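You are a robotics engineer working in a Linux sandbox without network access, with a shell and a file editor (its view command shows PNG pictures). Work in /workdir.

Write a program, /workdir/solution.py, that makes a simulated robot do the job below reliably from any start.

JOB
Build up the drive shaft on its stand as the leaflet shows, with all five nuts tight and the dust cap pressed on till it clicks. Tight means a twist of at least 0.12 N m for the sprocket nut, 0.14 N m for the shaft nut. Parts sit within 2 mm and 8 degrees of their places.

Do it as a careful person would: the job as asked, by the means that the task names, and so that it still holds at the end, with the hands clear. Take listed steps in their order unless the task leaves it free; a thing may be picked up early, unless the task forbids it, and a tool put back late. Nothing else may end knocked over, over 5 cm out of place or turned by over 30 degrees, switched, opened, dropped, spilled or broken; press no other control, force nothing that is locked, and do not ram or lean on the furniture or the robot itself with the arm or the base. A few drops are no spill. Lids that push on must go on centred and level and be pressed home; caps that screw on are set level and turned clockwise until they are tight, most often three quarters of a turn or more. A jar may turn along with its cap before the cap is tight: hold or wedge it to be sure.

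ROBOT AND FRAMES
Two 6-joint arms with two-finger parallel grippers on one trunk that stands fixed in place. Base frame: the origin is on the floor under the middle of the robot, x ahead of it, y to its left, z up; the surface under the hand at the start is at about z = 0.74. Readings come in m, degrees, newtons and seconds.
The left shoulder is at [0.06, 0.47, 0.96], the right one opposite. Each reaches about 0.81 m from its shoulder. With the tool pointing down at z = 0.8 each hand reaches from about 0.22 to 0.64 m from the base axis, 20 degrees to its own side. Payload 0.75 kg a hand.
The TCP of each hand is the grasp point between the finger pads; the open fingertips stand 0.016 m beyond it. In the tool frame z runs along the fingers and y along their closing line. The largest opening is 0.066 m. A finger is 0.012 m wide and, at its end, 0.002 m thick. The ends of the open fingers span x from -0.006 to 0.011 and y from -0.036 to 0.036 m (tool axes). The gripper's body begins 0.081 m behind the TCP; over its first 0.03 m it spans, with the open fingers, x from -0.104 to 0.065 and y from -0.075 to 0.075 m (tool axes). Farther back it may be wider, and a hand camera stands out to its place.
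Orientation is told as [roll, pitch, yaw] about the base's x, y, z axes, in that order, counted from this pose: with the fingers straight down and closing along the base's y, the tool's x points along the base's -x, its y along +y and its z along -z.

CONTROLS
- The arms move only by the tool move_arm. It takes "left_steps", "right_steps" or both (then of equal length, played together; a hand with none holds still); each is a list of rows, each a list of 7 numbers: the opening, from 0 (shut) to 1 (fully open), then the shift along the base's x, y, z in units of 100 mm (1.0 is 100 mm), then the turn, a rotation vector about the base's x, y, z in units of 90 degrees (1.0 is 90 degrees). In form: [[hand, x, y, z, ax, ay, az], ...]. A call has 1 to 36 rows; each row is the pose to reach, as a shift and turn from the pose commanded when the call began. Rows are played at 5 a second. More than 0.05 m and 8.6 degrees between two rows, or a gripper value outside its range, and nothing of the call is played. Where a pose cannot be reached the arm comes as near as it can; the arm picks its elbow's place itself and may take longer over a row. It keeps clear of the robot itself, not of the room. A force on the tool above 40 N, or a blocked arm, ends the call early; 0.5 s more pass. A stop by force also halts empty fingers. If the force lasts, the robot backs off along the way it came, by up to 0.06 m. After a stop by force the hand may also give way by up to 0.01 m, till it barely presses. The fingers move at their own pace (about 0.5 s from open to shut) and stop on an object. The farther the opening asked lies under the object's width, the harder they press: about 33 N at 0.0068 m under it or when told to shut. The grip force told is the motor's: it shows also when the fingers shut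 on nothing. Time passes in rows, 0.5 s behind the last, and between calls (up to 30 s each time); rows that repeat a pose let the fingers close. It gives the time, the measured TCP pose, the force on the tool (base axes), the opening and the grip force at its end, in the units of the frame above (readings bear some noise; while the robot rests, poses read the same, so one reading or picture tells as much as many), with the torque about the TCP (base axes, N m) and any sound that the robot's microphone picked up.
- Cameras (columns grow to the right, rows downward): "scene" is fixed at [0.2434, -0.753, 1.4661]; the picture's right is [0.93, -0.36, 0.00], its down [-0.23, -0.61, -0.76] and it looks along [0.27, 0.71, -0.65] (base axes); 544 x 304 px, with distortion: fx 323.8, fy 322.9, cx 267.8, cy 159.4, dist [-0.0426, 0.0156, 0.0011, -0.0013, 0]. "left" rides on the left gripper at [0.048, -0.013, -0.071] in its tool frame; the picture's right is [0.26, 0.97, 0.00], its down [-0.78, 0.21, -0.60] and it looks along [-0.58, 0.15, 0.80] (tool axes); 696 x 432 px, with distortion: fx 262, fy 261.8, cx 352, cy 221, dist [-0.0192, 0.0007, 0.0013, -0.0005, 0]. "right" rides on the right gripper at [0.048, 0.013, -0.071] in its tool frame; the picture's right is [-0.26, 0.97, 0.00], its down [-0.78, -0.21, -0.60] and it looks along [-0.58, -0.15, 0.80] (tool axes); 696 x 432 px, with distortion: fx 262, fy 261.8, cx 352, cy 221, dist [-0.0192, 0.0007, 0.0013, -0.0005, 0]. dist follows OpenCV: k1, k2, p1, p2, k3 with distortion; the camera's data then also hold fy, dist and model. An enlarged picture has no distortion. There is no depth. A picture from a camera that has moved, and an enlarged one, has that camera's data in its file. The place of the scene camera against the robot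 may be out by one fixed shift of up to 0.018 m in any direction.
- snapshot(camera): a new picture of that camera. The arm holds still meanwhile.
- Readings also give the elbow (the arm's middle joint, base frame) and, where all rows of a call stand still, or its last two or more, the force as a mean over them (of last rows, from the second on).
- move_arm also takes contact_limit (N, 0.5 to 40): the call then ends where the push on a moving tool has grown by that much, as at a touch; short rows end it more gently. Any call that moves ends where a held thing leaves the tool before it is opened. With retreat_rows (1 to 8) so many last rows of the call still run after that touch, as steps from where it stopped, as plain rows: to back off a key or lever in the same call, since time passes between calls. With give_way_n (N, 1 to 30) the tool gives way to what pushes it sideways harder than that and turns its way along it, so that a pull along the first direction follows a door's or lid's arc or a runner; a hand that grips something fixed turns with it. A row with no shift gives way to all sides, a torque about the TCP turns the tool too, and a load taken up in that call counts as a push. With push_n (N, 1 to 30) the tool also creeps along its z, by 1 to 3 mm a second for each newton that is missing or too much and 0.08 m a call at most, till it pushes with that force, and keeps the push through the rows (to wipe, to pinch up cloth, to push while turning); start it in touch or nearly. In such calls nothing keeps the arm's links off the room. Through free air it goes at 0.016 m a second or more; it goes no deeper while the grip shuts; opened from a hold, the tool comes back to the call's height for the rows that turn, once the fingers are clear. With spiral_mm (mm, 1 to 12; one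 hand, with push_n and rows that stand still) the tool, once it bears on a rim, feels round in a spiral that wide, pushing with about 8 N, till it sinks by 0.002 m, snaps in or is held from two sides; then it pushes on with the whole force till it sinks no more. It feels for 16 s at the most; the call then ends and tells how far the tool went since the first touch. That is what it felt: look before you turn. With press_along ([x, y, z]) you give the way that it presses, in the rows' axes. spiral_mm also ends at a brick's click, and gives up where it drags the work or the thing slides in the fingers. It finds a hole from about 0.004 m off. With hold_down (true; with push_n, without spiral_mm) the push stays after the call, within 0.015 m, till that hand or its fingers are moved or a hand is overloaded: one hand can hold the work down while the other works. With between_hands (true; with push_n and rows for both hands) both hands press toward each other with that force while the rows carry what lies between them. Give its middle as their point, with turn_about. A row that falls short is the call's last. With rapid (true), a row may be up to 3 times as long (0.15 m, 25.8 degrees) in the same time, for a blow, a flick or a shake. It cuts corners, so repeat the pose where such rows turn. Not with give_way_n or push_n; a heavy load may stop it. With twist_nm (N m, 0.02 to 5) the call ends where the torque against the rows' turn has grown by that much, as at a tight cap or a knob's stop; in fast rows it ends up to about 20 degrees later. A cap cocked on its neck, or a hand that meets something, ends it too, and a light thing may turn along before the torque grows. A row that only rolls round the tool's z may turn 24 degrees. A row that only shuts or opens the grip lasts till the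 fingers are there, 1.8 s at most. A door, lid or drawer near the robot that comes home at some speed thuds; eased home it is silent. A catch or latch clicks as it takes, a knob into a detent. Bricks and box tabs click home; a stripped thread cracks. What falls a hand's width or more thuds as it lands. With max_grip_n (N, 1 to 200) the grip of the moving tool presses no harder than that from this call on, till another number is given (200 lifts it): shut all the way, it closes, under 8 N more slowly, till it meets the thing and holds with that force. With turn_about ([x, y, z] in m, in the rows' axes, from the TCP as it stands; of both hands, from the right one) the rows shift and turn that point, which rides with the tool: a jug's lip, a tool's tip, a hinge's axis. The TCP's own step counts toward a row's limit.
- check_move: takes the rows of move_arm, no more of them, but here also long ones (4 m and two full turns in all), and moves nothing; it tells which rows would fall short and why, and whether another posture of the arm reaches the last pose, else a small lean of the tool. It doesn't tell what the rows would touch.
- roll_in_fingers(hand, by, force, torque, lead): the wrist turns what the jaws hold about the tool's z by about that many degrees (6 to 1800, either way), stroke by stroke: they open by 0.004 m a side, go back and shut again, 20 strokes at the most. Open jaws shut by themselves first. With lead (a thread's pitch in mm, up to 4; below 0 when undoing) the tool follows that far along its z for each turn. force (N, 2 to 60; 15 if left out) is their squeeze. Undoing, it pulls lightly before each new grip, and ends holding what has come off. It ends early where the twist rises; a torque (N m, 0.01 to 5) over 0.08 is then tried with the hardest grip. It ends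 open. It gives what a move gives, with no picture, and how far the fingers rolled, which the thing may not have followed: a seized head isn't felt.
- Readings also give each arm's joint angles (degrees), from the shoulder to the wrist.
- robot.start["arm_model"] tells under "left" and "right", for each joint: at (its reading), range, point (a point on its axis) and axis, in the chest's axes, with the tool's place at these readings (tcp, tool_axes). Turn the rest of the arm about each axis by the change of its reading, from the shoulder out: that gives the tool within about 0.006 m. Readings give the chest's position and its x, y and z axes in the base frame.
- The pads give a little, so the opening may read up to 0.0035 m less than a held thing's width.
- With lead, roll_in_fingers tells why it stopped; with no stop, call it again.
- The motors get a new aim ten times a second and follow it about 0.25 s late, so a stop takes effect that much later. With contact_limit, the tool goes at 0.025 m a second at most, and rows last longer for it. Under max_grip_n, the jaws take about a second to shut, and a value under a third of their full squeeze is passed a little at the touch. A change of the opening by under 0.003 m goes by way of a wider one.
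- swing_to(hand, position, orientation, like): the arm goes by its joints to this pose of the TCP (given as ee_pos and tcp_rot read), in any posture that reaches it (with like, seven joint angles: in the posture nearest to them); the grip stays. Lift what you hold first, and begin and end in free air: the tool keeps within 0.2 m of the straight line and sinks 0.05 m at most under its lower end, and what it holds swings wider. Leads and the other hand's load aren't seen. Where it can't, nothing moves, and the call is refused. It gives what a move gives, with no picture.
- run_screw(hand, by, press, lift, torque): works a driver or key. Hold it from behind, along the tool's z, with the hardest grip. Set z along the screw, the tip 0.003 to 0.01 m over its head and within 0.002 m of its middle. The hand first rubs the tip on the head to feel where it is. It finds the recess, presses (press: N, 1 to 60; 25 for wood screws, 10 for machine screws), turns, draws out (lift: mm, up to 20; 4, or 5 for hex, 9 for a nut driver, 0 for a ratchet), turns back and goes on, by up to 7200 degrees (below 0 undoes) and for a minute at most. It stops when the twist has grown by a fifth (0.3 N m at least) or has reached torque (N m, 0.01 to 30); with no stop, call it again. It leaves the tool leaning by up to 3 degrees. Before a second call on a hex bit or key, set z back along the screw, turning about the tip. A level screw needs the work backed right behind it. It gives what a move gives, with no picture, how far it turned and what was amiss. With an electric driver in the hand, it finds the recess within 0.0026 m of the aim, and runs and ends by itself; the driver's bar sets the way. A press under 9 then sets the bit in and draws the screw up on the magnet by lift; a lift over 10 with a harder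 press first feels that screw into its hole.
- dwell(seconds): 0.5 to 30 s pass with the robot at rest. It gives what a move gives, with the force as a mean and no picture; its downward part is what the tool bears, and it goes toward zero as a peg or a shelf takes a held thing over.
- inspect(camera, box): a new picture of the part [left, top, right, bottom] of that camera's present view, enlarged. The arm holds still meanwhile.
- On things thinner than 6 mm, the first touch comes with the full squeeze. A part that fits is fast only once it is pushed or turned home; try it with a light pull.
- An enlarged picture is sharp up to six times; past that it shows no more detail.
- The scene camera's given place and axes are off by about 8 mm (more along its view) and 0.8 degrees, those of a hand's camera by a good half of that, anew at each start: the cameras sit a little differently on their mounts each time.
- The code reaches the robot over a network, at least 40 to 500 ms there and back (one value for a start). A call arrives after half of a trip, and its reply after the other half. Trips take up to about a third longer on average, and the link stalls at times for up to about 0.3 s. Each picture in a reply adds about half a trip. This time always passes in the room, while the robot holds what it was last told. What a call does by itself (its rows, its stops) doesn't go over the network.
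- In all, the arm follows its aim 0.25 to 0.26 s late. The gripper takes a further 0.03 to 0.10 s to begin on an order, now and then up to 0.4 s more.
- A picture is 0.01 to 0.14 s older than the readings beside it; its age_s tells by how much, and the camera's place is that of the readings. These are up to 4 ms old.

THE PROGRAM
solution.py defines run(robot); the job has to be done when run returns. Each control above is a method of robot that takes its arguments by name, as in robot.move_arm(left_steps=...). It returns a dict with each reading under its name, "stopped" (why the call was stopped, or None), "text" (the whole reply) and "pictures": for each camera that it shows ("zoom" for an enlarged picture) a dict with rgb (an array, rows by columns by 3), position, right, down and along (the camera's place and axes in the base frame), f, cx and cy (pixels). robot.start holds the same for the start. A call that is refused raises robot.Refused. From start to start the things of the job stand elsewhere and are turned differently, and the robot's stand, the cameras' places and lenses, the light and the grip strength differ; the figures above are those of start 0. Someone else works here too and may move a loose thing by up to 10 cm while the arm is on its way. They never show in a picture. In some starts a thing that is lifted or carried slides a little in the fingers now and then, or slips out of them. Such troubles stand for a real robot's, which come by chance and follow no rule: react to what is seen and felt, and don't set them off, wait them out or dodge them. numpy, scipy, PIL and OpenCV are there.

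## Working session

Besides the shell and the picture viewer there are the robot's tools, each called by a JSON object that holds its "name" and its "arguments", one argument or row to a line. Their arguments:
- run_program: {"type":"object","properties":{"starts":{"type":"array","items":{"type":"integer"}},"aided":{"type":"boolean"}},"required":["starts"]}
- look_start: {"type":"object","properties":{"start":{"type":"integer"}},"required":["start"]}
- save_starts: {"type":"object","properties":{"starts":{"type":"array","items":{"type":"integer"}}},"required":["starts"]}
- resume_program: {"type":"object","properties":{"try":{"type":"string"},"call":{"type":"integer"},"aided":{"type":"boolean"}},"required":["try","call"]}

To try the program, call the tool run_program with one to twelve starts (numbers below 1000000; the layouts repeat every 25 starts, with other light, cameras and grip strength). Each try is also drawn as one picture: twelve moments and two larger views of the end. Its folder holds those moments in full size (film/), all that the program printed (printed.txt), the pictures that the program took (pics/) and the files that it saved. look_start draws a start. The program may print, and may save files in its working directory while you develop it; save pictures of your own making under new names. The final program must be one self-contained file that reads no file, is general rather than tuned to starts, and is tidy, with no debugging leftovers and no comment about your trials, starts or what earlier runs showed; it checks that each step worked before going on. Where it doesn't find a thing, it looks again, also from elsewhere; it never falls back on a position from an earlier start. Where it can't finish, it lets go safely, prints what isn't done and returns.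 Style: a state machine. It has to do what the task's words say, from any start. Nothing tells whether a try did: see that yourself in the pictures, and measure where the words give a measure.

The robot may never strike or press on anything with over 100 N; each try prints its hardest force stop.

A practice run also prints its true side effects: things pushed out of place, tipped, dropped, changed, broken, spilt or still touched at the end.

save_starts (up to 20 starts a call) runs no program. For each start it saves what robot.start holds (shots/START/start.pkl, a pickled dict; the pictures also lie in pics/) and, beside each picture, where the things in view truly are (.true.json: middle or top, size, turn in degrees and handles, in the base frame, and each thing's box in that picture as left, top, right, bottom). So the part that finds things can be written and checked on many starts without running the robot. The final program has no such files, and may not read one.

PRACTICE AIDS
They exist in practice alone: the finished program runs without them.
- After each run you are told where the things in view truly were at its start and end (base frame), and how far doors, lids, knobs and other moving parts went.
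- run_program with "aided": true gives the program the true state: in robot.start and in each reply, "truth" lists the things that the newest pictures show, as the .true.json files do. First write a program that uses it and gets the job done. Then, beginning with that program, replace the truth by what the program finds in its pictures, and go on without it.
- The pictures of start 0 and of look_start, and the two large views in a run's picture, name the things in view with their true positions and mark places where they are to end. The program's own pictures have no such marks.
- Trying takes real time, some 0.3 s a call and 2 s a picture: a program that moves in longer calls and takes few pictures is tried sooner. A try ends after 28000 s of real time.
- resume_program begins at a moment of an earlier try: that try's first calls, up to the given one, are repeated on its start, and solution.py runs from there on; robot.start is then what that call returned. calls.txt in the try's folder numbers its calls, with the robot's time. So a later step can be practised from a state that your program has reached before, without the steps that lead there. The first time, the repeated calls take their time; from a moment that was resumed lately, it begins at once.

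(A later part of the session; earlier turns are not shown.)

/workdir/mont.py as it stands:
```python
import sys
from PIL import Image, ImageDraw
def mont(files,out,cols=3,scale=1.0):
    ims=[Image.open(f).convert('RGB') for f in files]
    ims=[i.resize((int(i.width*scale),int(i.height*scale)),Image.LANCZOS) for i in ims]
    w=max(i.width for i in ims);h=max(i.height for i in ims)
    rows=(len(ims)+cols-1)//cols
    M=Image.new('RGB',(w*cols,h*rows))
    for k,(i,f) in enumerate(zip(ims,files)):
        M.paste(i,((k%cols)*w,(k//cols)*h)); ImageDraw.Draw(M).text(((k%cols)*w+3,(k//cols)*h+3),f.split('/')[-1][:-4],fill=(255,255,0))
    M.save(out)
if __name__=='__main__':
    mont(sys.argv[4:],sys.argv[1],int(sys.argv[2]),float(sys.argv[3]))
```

{"name": "resume_program", "arguments": {
  "try": "020_start1",
  "call": 242,
  "aided": true
}}

```text
start 1: the program ran to its end; ended at 503 s after 18 calls; force stops 0; side effects: shaft nut1 is still touched; picture: runs/021_start1/film.png
truly, at the start (base frame, m): ball bearing middle [0.644, 0.163, 0.752], turned 20.0 degrees; short spacer middle [0.638, 0.247, 0.752], turned -53.0 degrees; red disc hub middle [0.545, 0.261, 0.762], turned -66.0 degrees; brake disc middle [0.584, 0.44, 0.758], turned 42.0 degrees; clamp plate middle [0.282, 0.149, 0.754], turned -166.0 degrees; long spacer middle [0.319, 0.237, 0.762], turned 161.0 degrees; ball bearing middle [0.338, 0.345, 0.757], turned -149.0 degrees; short spacer middle [0.446, 0.25, 0.757], turned 123.0 degrees; blue sprocket hub middle [0.607, -0.052, 0.762], turned 102.0 degrees; chain sprocket middle [0.591, -0.239, 0.758], turned 54.0 degrees; shaft washer middle [0.34, -0.059, 0.76], turned -99.0 degrees; sprocket nut middle [0.641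, 0.06, 0.752], turned 99.0 degrees; sprocket nut middle [0.379, 0.11, 0.763], turned -96.0 degrees; sprocket nut middle [0.447, -0.129, 0.763], turned -73.0 degrees; sprocket nut middle [0.389, 0.012, 0.763], turned 102.0 degrees; shaft nut middle [0.283, -0.149, 0.751], turned 35.0 degrees
truly, at the end (base frame, m): ball bearing middle [0.5, 0.111, 0.865], turned 36.0 degrees; short spacer middle [0.5, 0.111, 0.877], turned -153.0 degrees; red disc hub middle [0.5, 0.111, 0.814], turned -90.0 degrees; brake disc middle [0.501, 0.111, 0.817], turned -90.0 degrees; clamp plate middle [0.5, 0.111, 0.831], turned -92.0 degrees; blue sprocket hub middle [0.5, 0.111, 0.894], turned 87.0 degrees; chain sprocket middle [0.5, 0.111, 0.898], turned -3.0 degrees; shaft washer middle [0.34, -0.059, 0.76], turned -99.0 degrees; sprocket nut middle [0.641, 0.06, 0.752], turned 99.0 degrees; sprocket nut middle [0.502, 0.15, 0.912], turned -139.0 degrees; sprocket nut middle [0.447, -0.129, 0.763], turned -73.0 degrees; sprocket nut middle [0.389, 0.012, 0.763], turned 102.0 degrees; shaft nut middle [0.283, -0.149, 0.751], turned 34.0 degrees; dust cap middle [0.47, -0.088, 0.762], turned 76.0 degrees; shaft stand middle [0.5, 0.111, 0.839], turned -90.0 degrees; drive shaft job board middle [0.46, 0.111, 0.749], turned -90.0 degrees
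sprocket nut 0.32 left 30
 seen [-0.11  0.27  1.02  1.1  -1.41  6.38] 0.32
   [-1.13 -2.25  0.71] [ 0.18  0.89 -0.45] 1
 gap 0.0187 23.1 [ 0.23  1.87 -0.56  0.02  0.06  0.05]
 hold [-2.11 -1.29  0.91  1.87 -0.43 -4.73] 0.41 0.0187
 mount 0.0 0.0 [-44.  24.  88.  28.  45. -43.]
  top [-0.11 -0.11  1.48 -0.08  0.28 -0.25] [ 2.9 -2.5  0.7]
  down 9 [-0.23 -0.65  1.07] [-0.7  0.7  2.5]
  down 5 [-1.07 -0.16 -2.97] [-0.3  0.8  8. ]
  down 1 [-2.5  -0.31 -6.4 ] [-0.5  0.6 10.1]
  down -3 [-4.3  -0.92 -9.44] [-1.6  2.5 10.4]
[([141, -51, 1], 99.0, 0), ([2, 39, 161], -139.0, 2), ([-53, -240, 12], -73.0, 0), ([-111, -99, 12], 102.0, 0)]
time_s: 503.1
left_ee_pos: [0.4988, 0.1455, 0.9322]
left_tcp_rot: [6.6, -32.6, -18.7]
left_ft_force: [-1.6, 2.5, 10.4]
left_wrist_torque: [-0.33, -0.02, -0.11]
left_finger_gap: 0.0187
left_grasp_force: 23.3
left_joint angles: [43.4, 23.8, 0.0, 87.9, -28.0, 44.2, 42.7]
left_elbow: [0.1865, 0.3507, 1.2101]
right_ee_pos: [0.2636, -0.5667, 1.0775]
right_tcp_rot: [-4.4, 0.2, -17.1]
right_ft_force: [0.6, -0.6, 0.5]
right_wrist_torque: [-0.04, 0.01, 0.01]
right_finger_gap: 0.0531
right_grasp_force: 0.2
right_joint angles: [-21.5, -25.4, 0.0, 111.6, -4.4, 93.7, -4.8]
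right_elbow: [-0.011, -0.4419, 1.2599]
left joints allow a turn about the tool's z of: [210.0, -130.0]
chest position: [-0.0001, -0.0001, 0.9601]
chest axes: [[1.0, 0.0, 0.0002], [0.0, 1.0, 0.0], [-0.0002, 0.0, 1.0]]
saved n1 at call 260
```

```bash
cd /workdir; python3 mont.py /tmp/m.png 2 1 runs/021_start1/o_*.png
```

```text
(no output)
```

View /tmp/m.png

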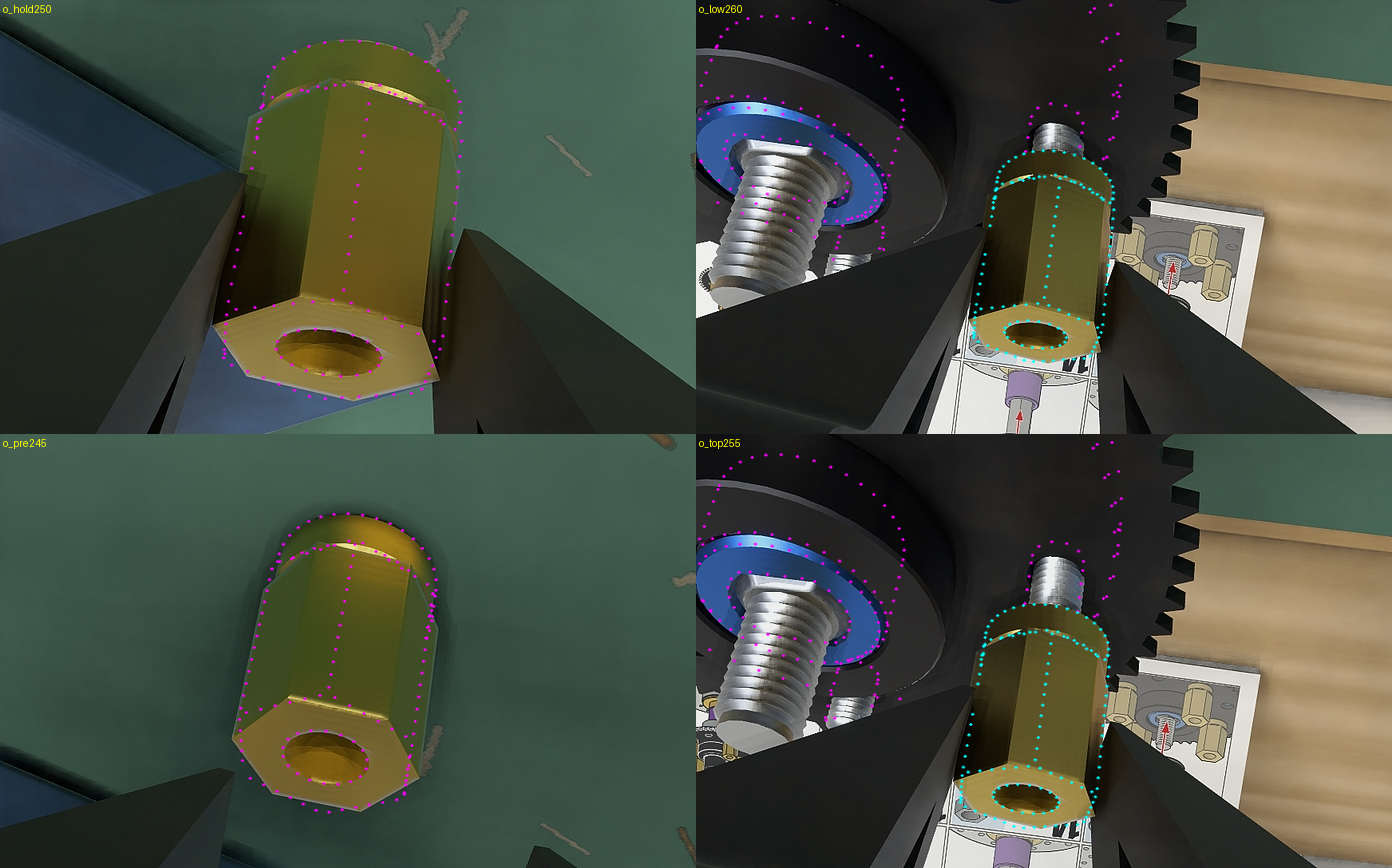

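```bash
cd /workdir && ls && ls src dev runs && wc -l src/*.py dev/*.py
```

```text
__pycache__
dev
mont.py
pics
runs
shots
solution.py
src
start0
dev:
base0.py
calib.py
crop.py
gcal.py
lab.py
m7.py
mk.sh
plot.py
t1.py
t9.py
tools.py
truthparts.py
x1.py
x2.py
x3.py
x4.py
x5.py
x6.py
x7.py
x8.py
x9.py

runs:
002_start1
003_start1
004_start1
005_start1
006_start1
007_start1
008_start1
008_start3
008_start6
009_start1
009_start6
010_start1
011_start1
012_start0
012_start3
013_start0
014_start1
015_start0
015_start1
015_start4
016_start1
017_start1
018_start1
018_start7
019_start1
020_start1
021_start1

src:
a_geom.py
b_model.py
c_parts.py
d_fit.py
e_kin.py
f_arm.py
g_stand.py
h_space.py
i_cell.py
j_plan.py
k_hands.py
   101 src/a_geom.py
   172 src/b_model.py
   125 src/c_parts.py
   222 src/d_fit.py
   104 src/e_kin.py
   221 src/f_arm.py
    89 src/g_stand.py
   151 src/h_space.py
   131 src/i_cell.py
   219 src/j_plan.py
    55 src/k_hands.py
    36 dev/base0.py
    45 dev/calib.py
    14 dev/crop.py
    37 dev/gcal.py
    36 dev/lab.py
    26 dev/m7.py
    15 dev/plot.py
    19 dev/t1.py
    32 dev/t9.py
    39 dev/tools.py
    13 dev/truthparts.py
    26 dev/x1.py
    34 dev/x2.py
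    18 dev/x3.py
    25 dev/x4.py
    22 dev/x5.py
     6 dev/x6.py
    22 dev/x7.py
     6 dev/x8.py
    16 dev/x9.py
  2077 total
```

```bash
cd /workdir && cat src/a_geom.py src/b_model.py src/c_parts.py
```

```text
import itertools
import math

import cv2
import numpy as np
from scipy import ndimage
from scipy.optimize import least_squares
from scipy.sparse.csgraph import dijkstra
from scipy.spatial import ConvexHull
from scipy.spatial.transform import Rotation

MM = 0.001
DEG = math.pi / 180
UP = np.array([0.0, 0.0, 1.0])


# ----------------------------------------------------------------------------
# Geometry: poses are 4 x 4 matrices, lengths in metres, angles in radians
# ----------------------------------------------------------------------------

def pose(R=None, p=(0, 0, 0)):
    T = np.eye(4)
    if R is not None:
        T[:3, :3] = R
    T[:3, 3] = p
    return T


def inv(T):
    return pose(T[:3, :3].T, -T[:3, :3].T @ T[:3, 3])


def carry(T, points):
    return np.asarray(points) @ T[:3, :3].T + T[:3, 3]


def turn(vector):
    return cv2.Rodrigues(np.array(vector, float))[0]


def turn_vector(R):
    return Rotation.from_matrix(R).as_rotvec()


def turn_z(angle):
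    return turn([0, 0, angle])


def unit(v):
    return v / np.maximum(np.linalg.norm(v, axis=-1, keepdims=True), 1e-12)


def norm(v):
    return float(np.linalg.norm(v))


def wrap(angle, period=2 * math.pi):
    return (angle + period / 2) % period - period / 2


def angle_between(a, b):
    return math.atan2(norm(np.cross(a, b)), float(np.dot(a, b)))


def swing(a, b):
    """The least rotation that takes direction a to direction b."""
    axis = np.cross(a, b)
    if norm(axis) < 1e-9:
        axis = np.cross(a, [0.6, 0.8, 0.0])
    return turn(unit(axis) * angle_between(a, b))


def heading(v):
    return math.atan2(v[1], v[0])


def along(azimuth):
    return np.array([math.cos(azimuth), math.sin(azimuth), 0.0])


def nudged(T, step):
    """T shifted by step[:3] and turned about its own origin by step[3:] (outer axes)."""
    return pose(turn(step[3:]) @ T[:3, :3], T[:3, 3] + step[:3])


def shifted(T, shift):
    return pose(T[:3, :3], T[:3, 3] + shift)


def difference(T, origin):
    """The step that nudges origin into T."""
    return np.r_[T[:3, 3] - origin[:3, 3], turn_vector(T[:3, :3] @ origin[:3, :3].T)]


def turned_about(T, point, vector):
    R = turn(vector)
    return pose(R @ T[:3, :3], point + R @ (T[:3, 3] - point))


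def skew(v):
    return np.array([[0, -v[2], v[1]], [v[2], 0, -v[0]], [-v[1], v[0], 0]])


# ----------------------------------------------------------------------------
# Shape models: the edges a camera can see and the solids that hide them
# ----------------------------------------------------------------------------

class Convex:
    """Half-spaces n.x <= d (rows n, d), cut by an upright cylinder (x, y, radius) if one is given."""

    def __init__(self, planes=(), drum=None):
        self.planes = np.array(planes, float).reshape(-1, 4)
        self.drum = drum

    def span(self, start, ray, margin):
        """Where each line start + s * ray enters and leaves the body grown by margin."""
        enter, leave = np.full(len(start), -1e9), np.full(len(start), 1e9)
        if len(self.planes):
            room = self.planes[:, 3] + margin - start @ self.planes[:, :3].T
            rate = ray @ self.planes[:, :3].T
            rate[np.abs(rate) < 1e-12] = 1e-12
            enter = np.where(rate < 0, room / rate, -1e9).max(1)
            leave = np.where(rate > 0, room / rate, 1e9).min(1)
        if self.drum is not None:
            offset = start[:, :2] - self.drum[:2]
            a = (ray[:, :2] ** 2).sum(1) + 1e-14
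            b = (offset * ray[:, :2]).sum(1)
            square = b * b - a * ((offset ** 2).sum(1) - (self.drum[2] + margin) ** 2)
            root = np.sqrt(np.maximum(square, 0))
            enter = np.where(square > 0, np.maximum(enter, (-b - root) / a), 1e9)
            leave = np.minimum(leave, (-b + root) / a)
        return enter, leave


class Outline:
    """A convex cross-section in mm: a circle, a polygon given by its flats, or a circle with flats."""

    def __init__(self, radius=None, flats=(), at=(0, 0)):
        self.radius, self.flats, self.at = radius, list(flats), np.array(at, float)

    def grown(self, by):
        radius = None if self.radius is None else self.radius + by
        return Outline(radius, [(a, d + by) for a, d in self.flats], self.at)

    def corners(self):
        if self.radius is not None:
            spread = [(a, math.acos(d / self.radius)) for a, d in self.flats]
            return np.array([self.radius * along(a + s * w)[:2] for a, w in spread for s in (-1, 1)]
                            ).reshape(-1, 2) + self.at
        pairs = zip(self.flats, self.flats[1:] + self.flats[:1])
        return np.array([np.linalg.solve([along(a)[:2], along(b)[:2]], [d, e])
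                         for (a, d), (b, e) in pairs]) + self.at

    def arc_at(self, angles):
        """Which of these directions lead to the round part of the outline."""
        keep = np.ones(np.shape(angles), bool)
        for a, d in self.flats:
            keep &= self.radius * np.cos(angles - a) < d
        return keep

    def bounds(self):
        """Radius and half widths along x and y of what lies about the outline's own middle."""
        if self.radius is not None:
            return [self.radius] * 3
        corners = self.corners() - self.at
        return [np.linalg.norm(corners, axis=1).max(), *np.abs(corners).max(0)]

    def convex(self, low=None, high=None):
        planes = [[*along(a), (d + along(a)[:2] @ self.at) * MM] for a, d in self.flats]
        if low is not None:
            planes += [[0, 0, -1, -low * MM], [0, 0, 1, high * MM]]
        return Convex(planes, None if self.radius is None else np.r_[self.at, self.radius] * MM)


def hexagon(across_flats):
    return Outline(flats=[(k * math.pi / 3, across_flats / 2) for k in range(6)])


def two_flats(diameter, across_flats):
    return Outline(diameter / 2, [(0, across_flats / 2), (math.pi, across_flats / 2)])


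def rectangle(x, y):
    return Outline(flats=[(k * math.pi / 2, (x, y)[k % 2] / 2) for k in range(4)])


class Shape:
    """Built in mm about an upright z axis; kept in metres."""

    def __init__(self, spacing=1.8):
        self.spacing = spacing
        self.points, self.tangents = np.zeros((0, 3)), np.zeros((0, 3))
        self.walls, self.solids, self.hulls = [], [], []

    def add(self, points, tangents):
        self.points = np.vstack([self.points, np.asarray(points) * MM])
        self.tangents = np.vstack([self.tangents, unit(np.asarray(tangents, float))])

    def line(self, a, b, count=None):
        a, b = np.array(a, float), np.array(b, float)
        count = count or int(np.clip(norm(b - a) / self.spacing, 2, 24))
        self.add(a + np.outer((np.arange(count) + 0.5) / count, b - a), np.tile(b - a, (count, 1)))

    def rim(self, outline, z):
        corners = [[*c, z] for c in outline.corners()]
        if outline.radius is None:
            sides = zip(corners, corners[1:] + corners[:1])
        else:
            sides = zip(corners[::2], corners[1::2])
            count = int(np.clip(2 * math.pi * outline.radius / self.spacing, 10, 60))
            a = (np.arange(count) + 0.5) * 2 * math.pi / count
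            a = a[outline.arc_at(a)]
            ring = outline.at + outline.radius * np.c_[np.cos(a), np.sin(a)]
            self.add(np.c_[ring, np.full(len(a), z)], np.c_[-np.sin(a), np.cos(a), 0 * a])
        for a, b in sides:
            self.line(a, b)

    def wall(self, outline, low, high):
        for corner in outline.corners():
            self.line([*corner, low], [*corner, high])
        if outline.radius is not None:
            count = int(np.clip((high - low) / self.spacing, 2, 24))
            self.walls.append((outline, low + (high - low) * (np.arange(count) + 0.5) / count))

    def solid(self, outline, low, high, bore=None):
        self.solids.append((outline.convex(low, high), bore and bore.convex()))
        self.hulls.append((pose(None, np.r_[outline.at, (low + high) / 2] * MM),
                           np.r_[outline.bounds(), (high - low) / 2] * MM))

    def block(self, outline, low, high, bore=None, bevel=0.0, under=0.0):
        """An upright prism with its top and bottom outer edges bevelled; the bore's rims are not added."""
        self.wall(outline, low + under, high - bevel)
        self.solid(outline, low + under, high - bevel, bore)
        self.rim(outline, high - bevel)
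        self.rim(outline, low + under)
        if bevel:
            self.rim(outline.grown(-bevel), high)
            self.solid(outline.grown(-bevel), high - bevel, high, bore)
        if under:
            self.rim(outline.grown(-under), low)
            self.solid(outline.grown(-under), low, low + under, bore)

    def mouth(self, bore, z, sink=0.0):
        """The rims where a bore opens at height z; sink is its countersink, below zero at a bottom face."""
        self.rim(bore.grown(abs(sink)), z)
        if sink:
            self.rim(bore, z - sink)

    def edges(self, eye):
        """Edge points and their directions, with the round walls' silhouettes as seen from eye."""
        points, tangents = [self.points], [self.tangents]
        for outline, heights in self.walls:
            offset = eye[:2] / MM - outline.at
            spread = math.acos(min(outline.radius / max(norm(offset), 1e-6), 1))
            for a in heading(offset) + np.array([-spread, spread]):
                if spread > 0 and outline.arc_at(a):
                    side = outline.at + outline.radius * along(a)[:2]
                    points.append(np.c_[np.tile(side, (len(heights), 1)), heights] * MM)
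                    tangents.append(np.tile(UP, (len(heights), 1)))
        return np.vstack(points), np.vstack(tangents)

    def hides(self, points, eye, margin=-0.08 * MM):
        hidden = np.zeros(len(points), bool)
        ray = eye - points
        for body, bore in self.solids:
            enter, leave = body.span(points, ray, margin)
            enter, leave = np.maximum(enter, 0), np.minimum(leave, 1)
            hit = leave > enter
            if bore is not None and hit.any():
                first, last = bore.span(points, ray, -margin)
                hit &= (first > enter) | (last < leave)
            hidden |= hit
        return hidden


# ----------------------------------------------------------------------------
# The parts of the drive shaft (mm; each stands on z = 0, its axis along z)
# ----------------------------------------------------------------------------

def ring_shape(radius, height, bore, bevel, sink, spacing=1.8):
    shape, hole = Shape(spacing), Outline(bore)
    shape.block(Outline(radius), 0, height, hole, bevel, bevel)
    shape.mouth(hole, height, sink)
    shape.mouth(hole, 0, -sink)
    return shape


def bearing_shape():
    shape = ring_shape(20, 12, 8.8, 0.5, 0.6, 2.5)
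    for radius, z in itertools.product((11.5, 17.1), (0, 12)):
        shape.rim(Outline(radius), z)
    shape.rim(Outline(16.4), 11.6)
    return shape


def clamp_shape():
    shape, hole = Shape(2.2), Outline(9.0)
    shape.block(Outline(22), 0, 3, hole)
    shape.block(Outline(12.8), 3, 12, hole)
    shape.mouth(hole, 12, 0.8)
    shape.mouth(hole, 0)
    return shape


def around(radius, count, first=0.0):
    return [radius * along(first + 2 * math.pi * k / count)[:2] for k in range(count)]


def hub_shape(radius, pin_circle, pin_radius, pin_top, pin_bevel):
    shape, hole = Shape(2.2), two_flats(17.4, 14.5)
    shape.block(Outline(radius), 0, 7, hole, 0.5, 0.5)
    shape.block(Outline(14), 7, 22, hole, 1.0)
    shape.mouth(hole, 22)
    shape.mouth(hole, 0)
    for at in around(pin_circle, 4):
        shape.block(Outline(pin_radius, at=at), 7, pin_top, None, pin_bevel)
    return shape


def wheel_shape(holes, bevel):
    shape, hole = Shape(2.8), Outline(14.3)
    shape.block(Outline(23), 3, 15, hole, bevel)
    shape.mouth(hole, 15, bevel)
    shape.mouth(hole, 0)
    for radius, at in holes:
        shape.rim(Outline(radius, at=at), 3)
    return shape


def disc_shape():
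    vents = around(47.1, 12) + around(54.2, 12, 15 * DEG)
    shape = wheel_shape([(3.45, at) for at in around(31, 4)] + [(2.15, at) for at in vents], 0.55)
    shape.block(Outline(60), 0, 3, Outline(14.3))
    return shape


def sprocket_shape():
    shape = wheel_shape([(4.45, at) for at in around(38, 4) + around(41, 4, 45 * DEG)], 0.0)
    shape.solid(Outline(55), 0, 3, Outline(14.3))
    pitch = 2 * math.pi / 56
    for gap, side in itertools.product(np.arange(56) * pitch, (-1, 1)):
        shape.line(54.9 * along(gap + side * 0.11 * pitch) + 3 * UP,
                   58.6 * along(gap + side * 0.44 * pitch) + 3 * UP, 1)
    return shape


def nut_shape(across_flats, height, bore, collar=0.0):
    shape, hole = Shape(1.5), Outline(bore)
    shape.block(hexagon(across_flats), collar, height, hole)
    if collar:
        shape.block(Outline(9), 0, collar, hole)
    shape.mouth(hole, height)
    shape.mouth(hole, 0)
    return shape


def cap_shape():
    shape = Shape(1.5)
    shape.block(Outline(14), 0, 22, None, 1.5)
    return shape


def plate_shape():
    shape = Shape(3.0)
    shape.block(rectangle(119.8, 149.6), 4.7, 16.0)
    shape.block(Outline(21.7), 16.0, 23.6)
    shape.block(Outline(11.6), 23.6, 27.8)
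    return shape


def shaft_shape():
    shape, bar, thread = Shape(1.5), two_flats(16.7, 13.7), Outline(5.2)
    shape.wall(bar, 29, 125)
    shape.wall(bar, 125, 152.5)
    shape.solid(bar, 27.8, 152.8)
    shape.rim(bar, 152.8)
    shape.rim(bar.grown(-1.7), 155.1)
    shape.solid(bar.grown(-1.7), 152.8, 155.1)
    shape.wall(thread, 156, 175.5)
    shape.solid(thread, 155.1, 176.2)
    shape.rim(Outline(4.7), 176.2)
    return shape


def finger_shape(side):
    """A wedge that ends at z = 0, its gripping edge on y = 0."""
    shape, mirror = Shape(), np.array([1, side, 1])
    tip = np.array([[5, -0.12, 0], [-5, -0.12, 0], [5, 1.54, 0], [-5, 1.54, 0]]) * mirror
    back = np.array([[12.5, 3.93, -40], [-19.6, 3.93, -40], [12.7, 19.2, -40], [-19.6, 19.2, -40]]) * mirror
    shape.line(tip[0], tip[1], 8)
    shape.line(tip[0], tip[2], 2)
    for k in range(3):
        shape.line(tip[k], back[k], 20)
    for x in (2.9, -9.6):
        shape.line(np.array([-1.3, 1.67, -17.7]) * mirror, np.array([x, 3.93, -40]) * mirror, 8)
    faces = ConvexHull(np.vstack([tip, tip + 1.9 * (back - tip)]) * MM).equations
    shape.solids.append((Convex(np.unique(faces.round(7), axis=0) * [1, 1, 1, -1]), None))
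    return shape
```

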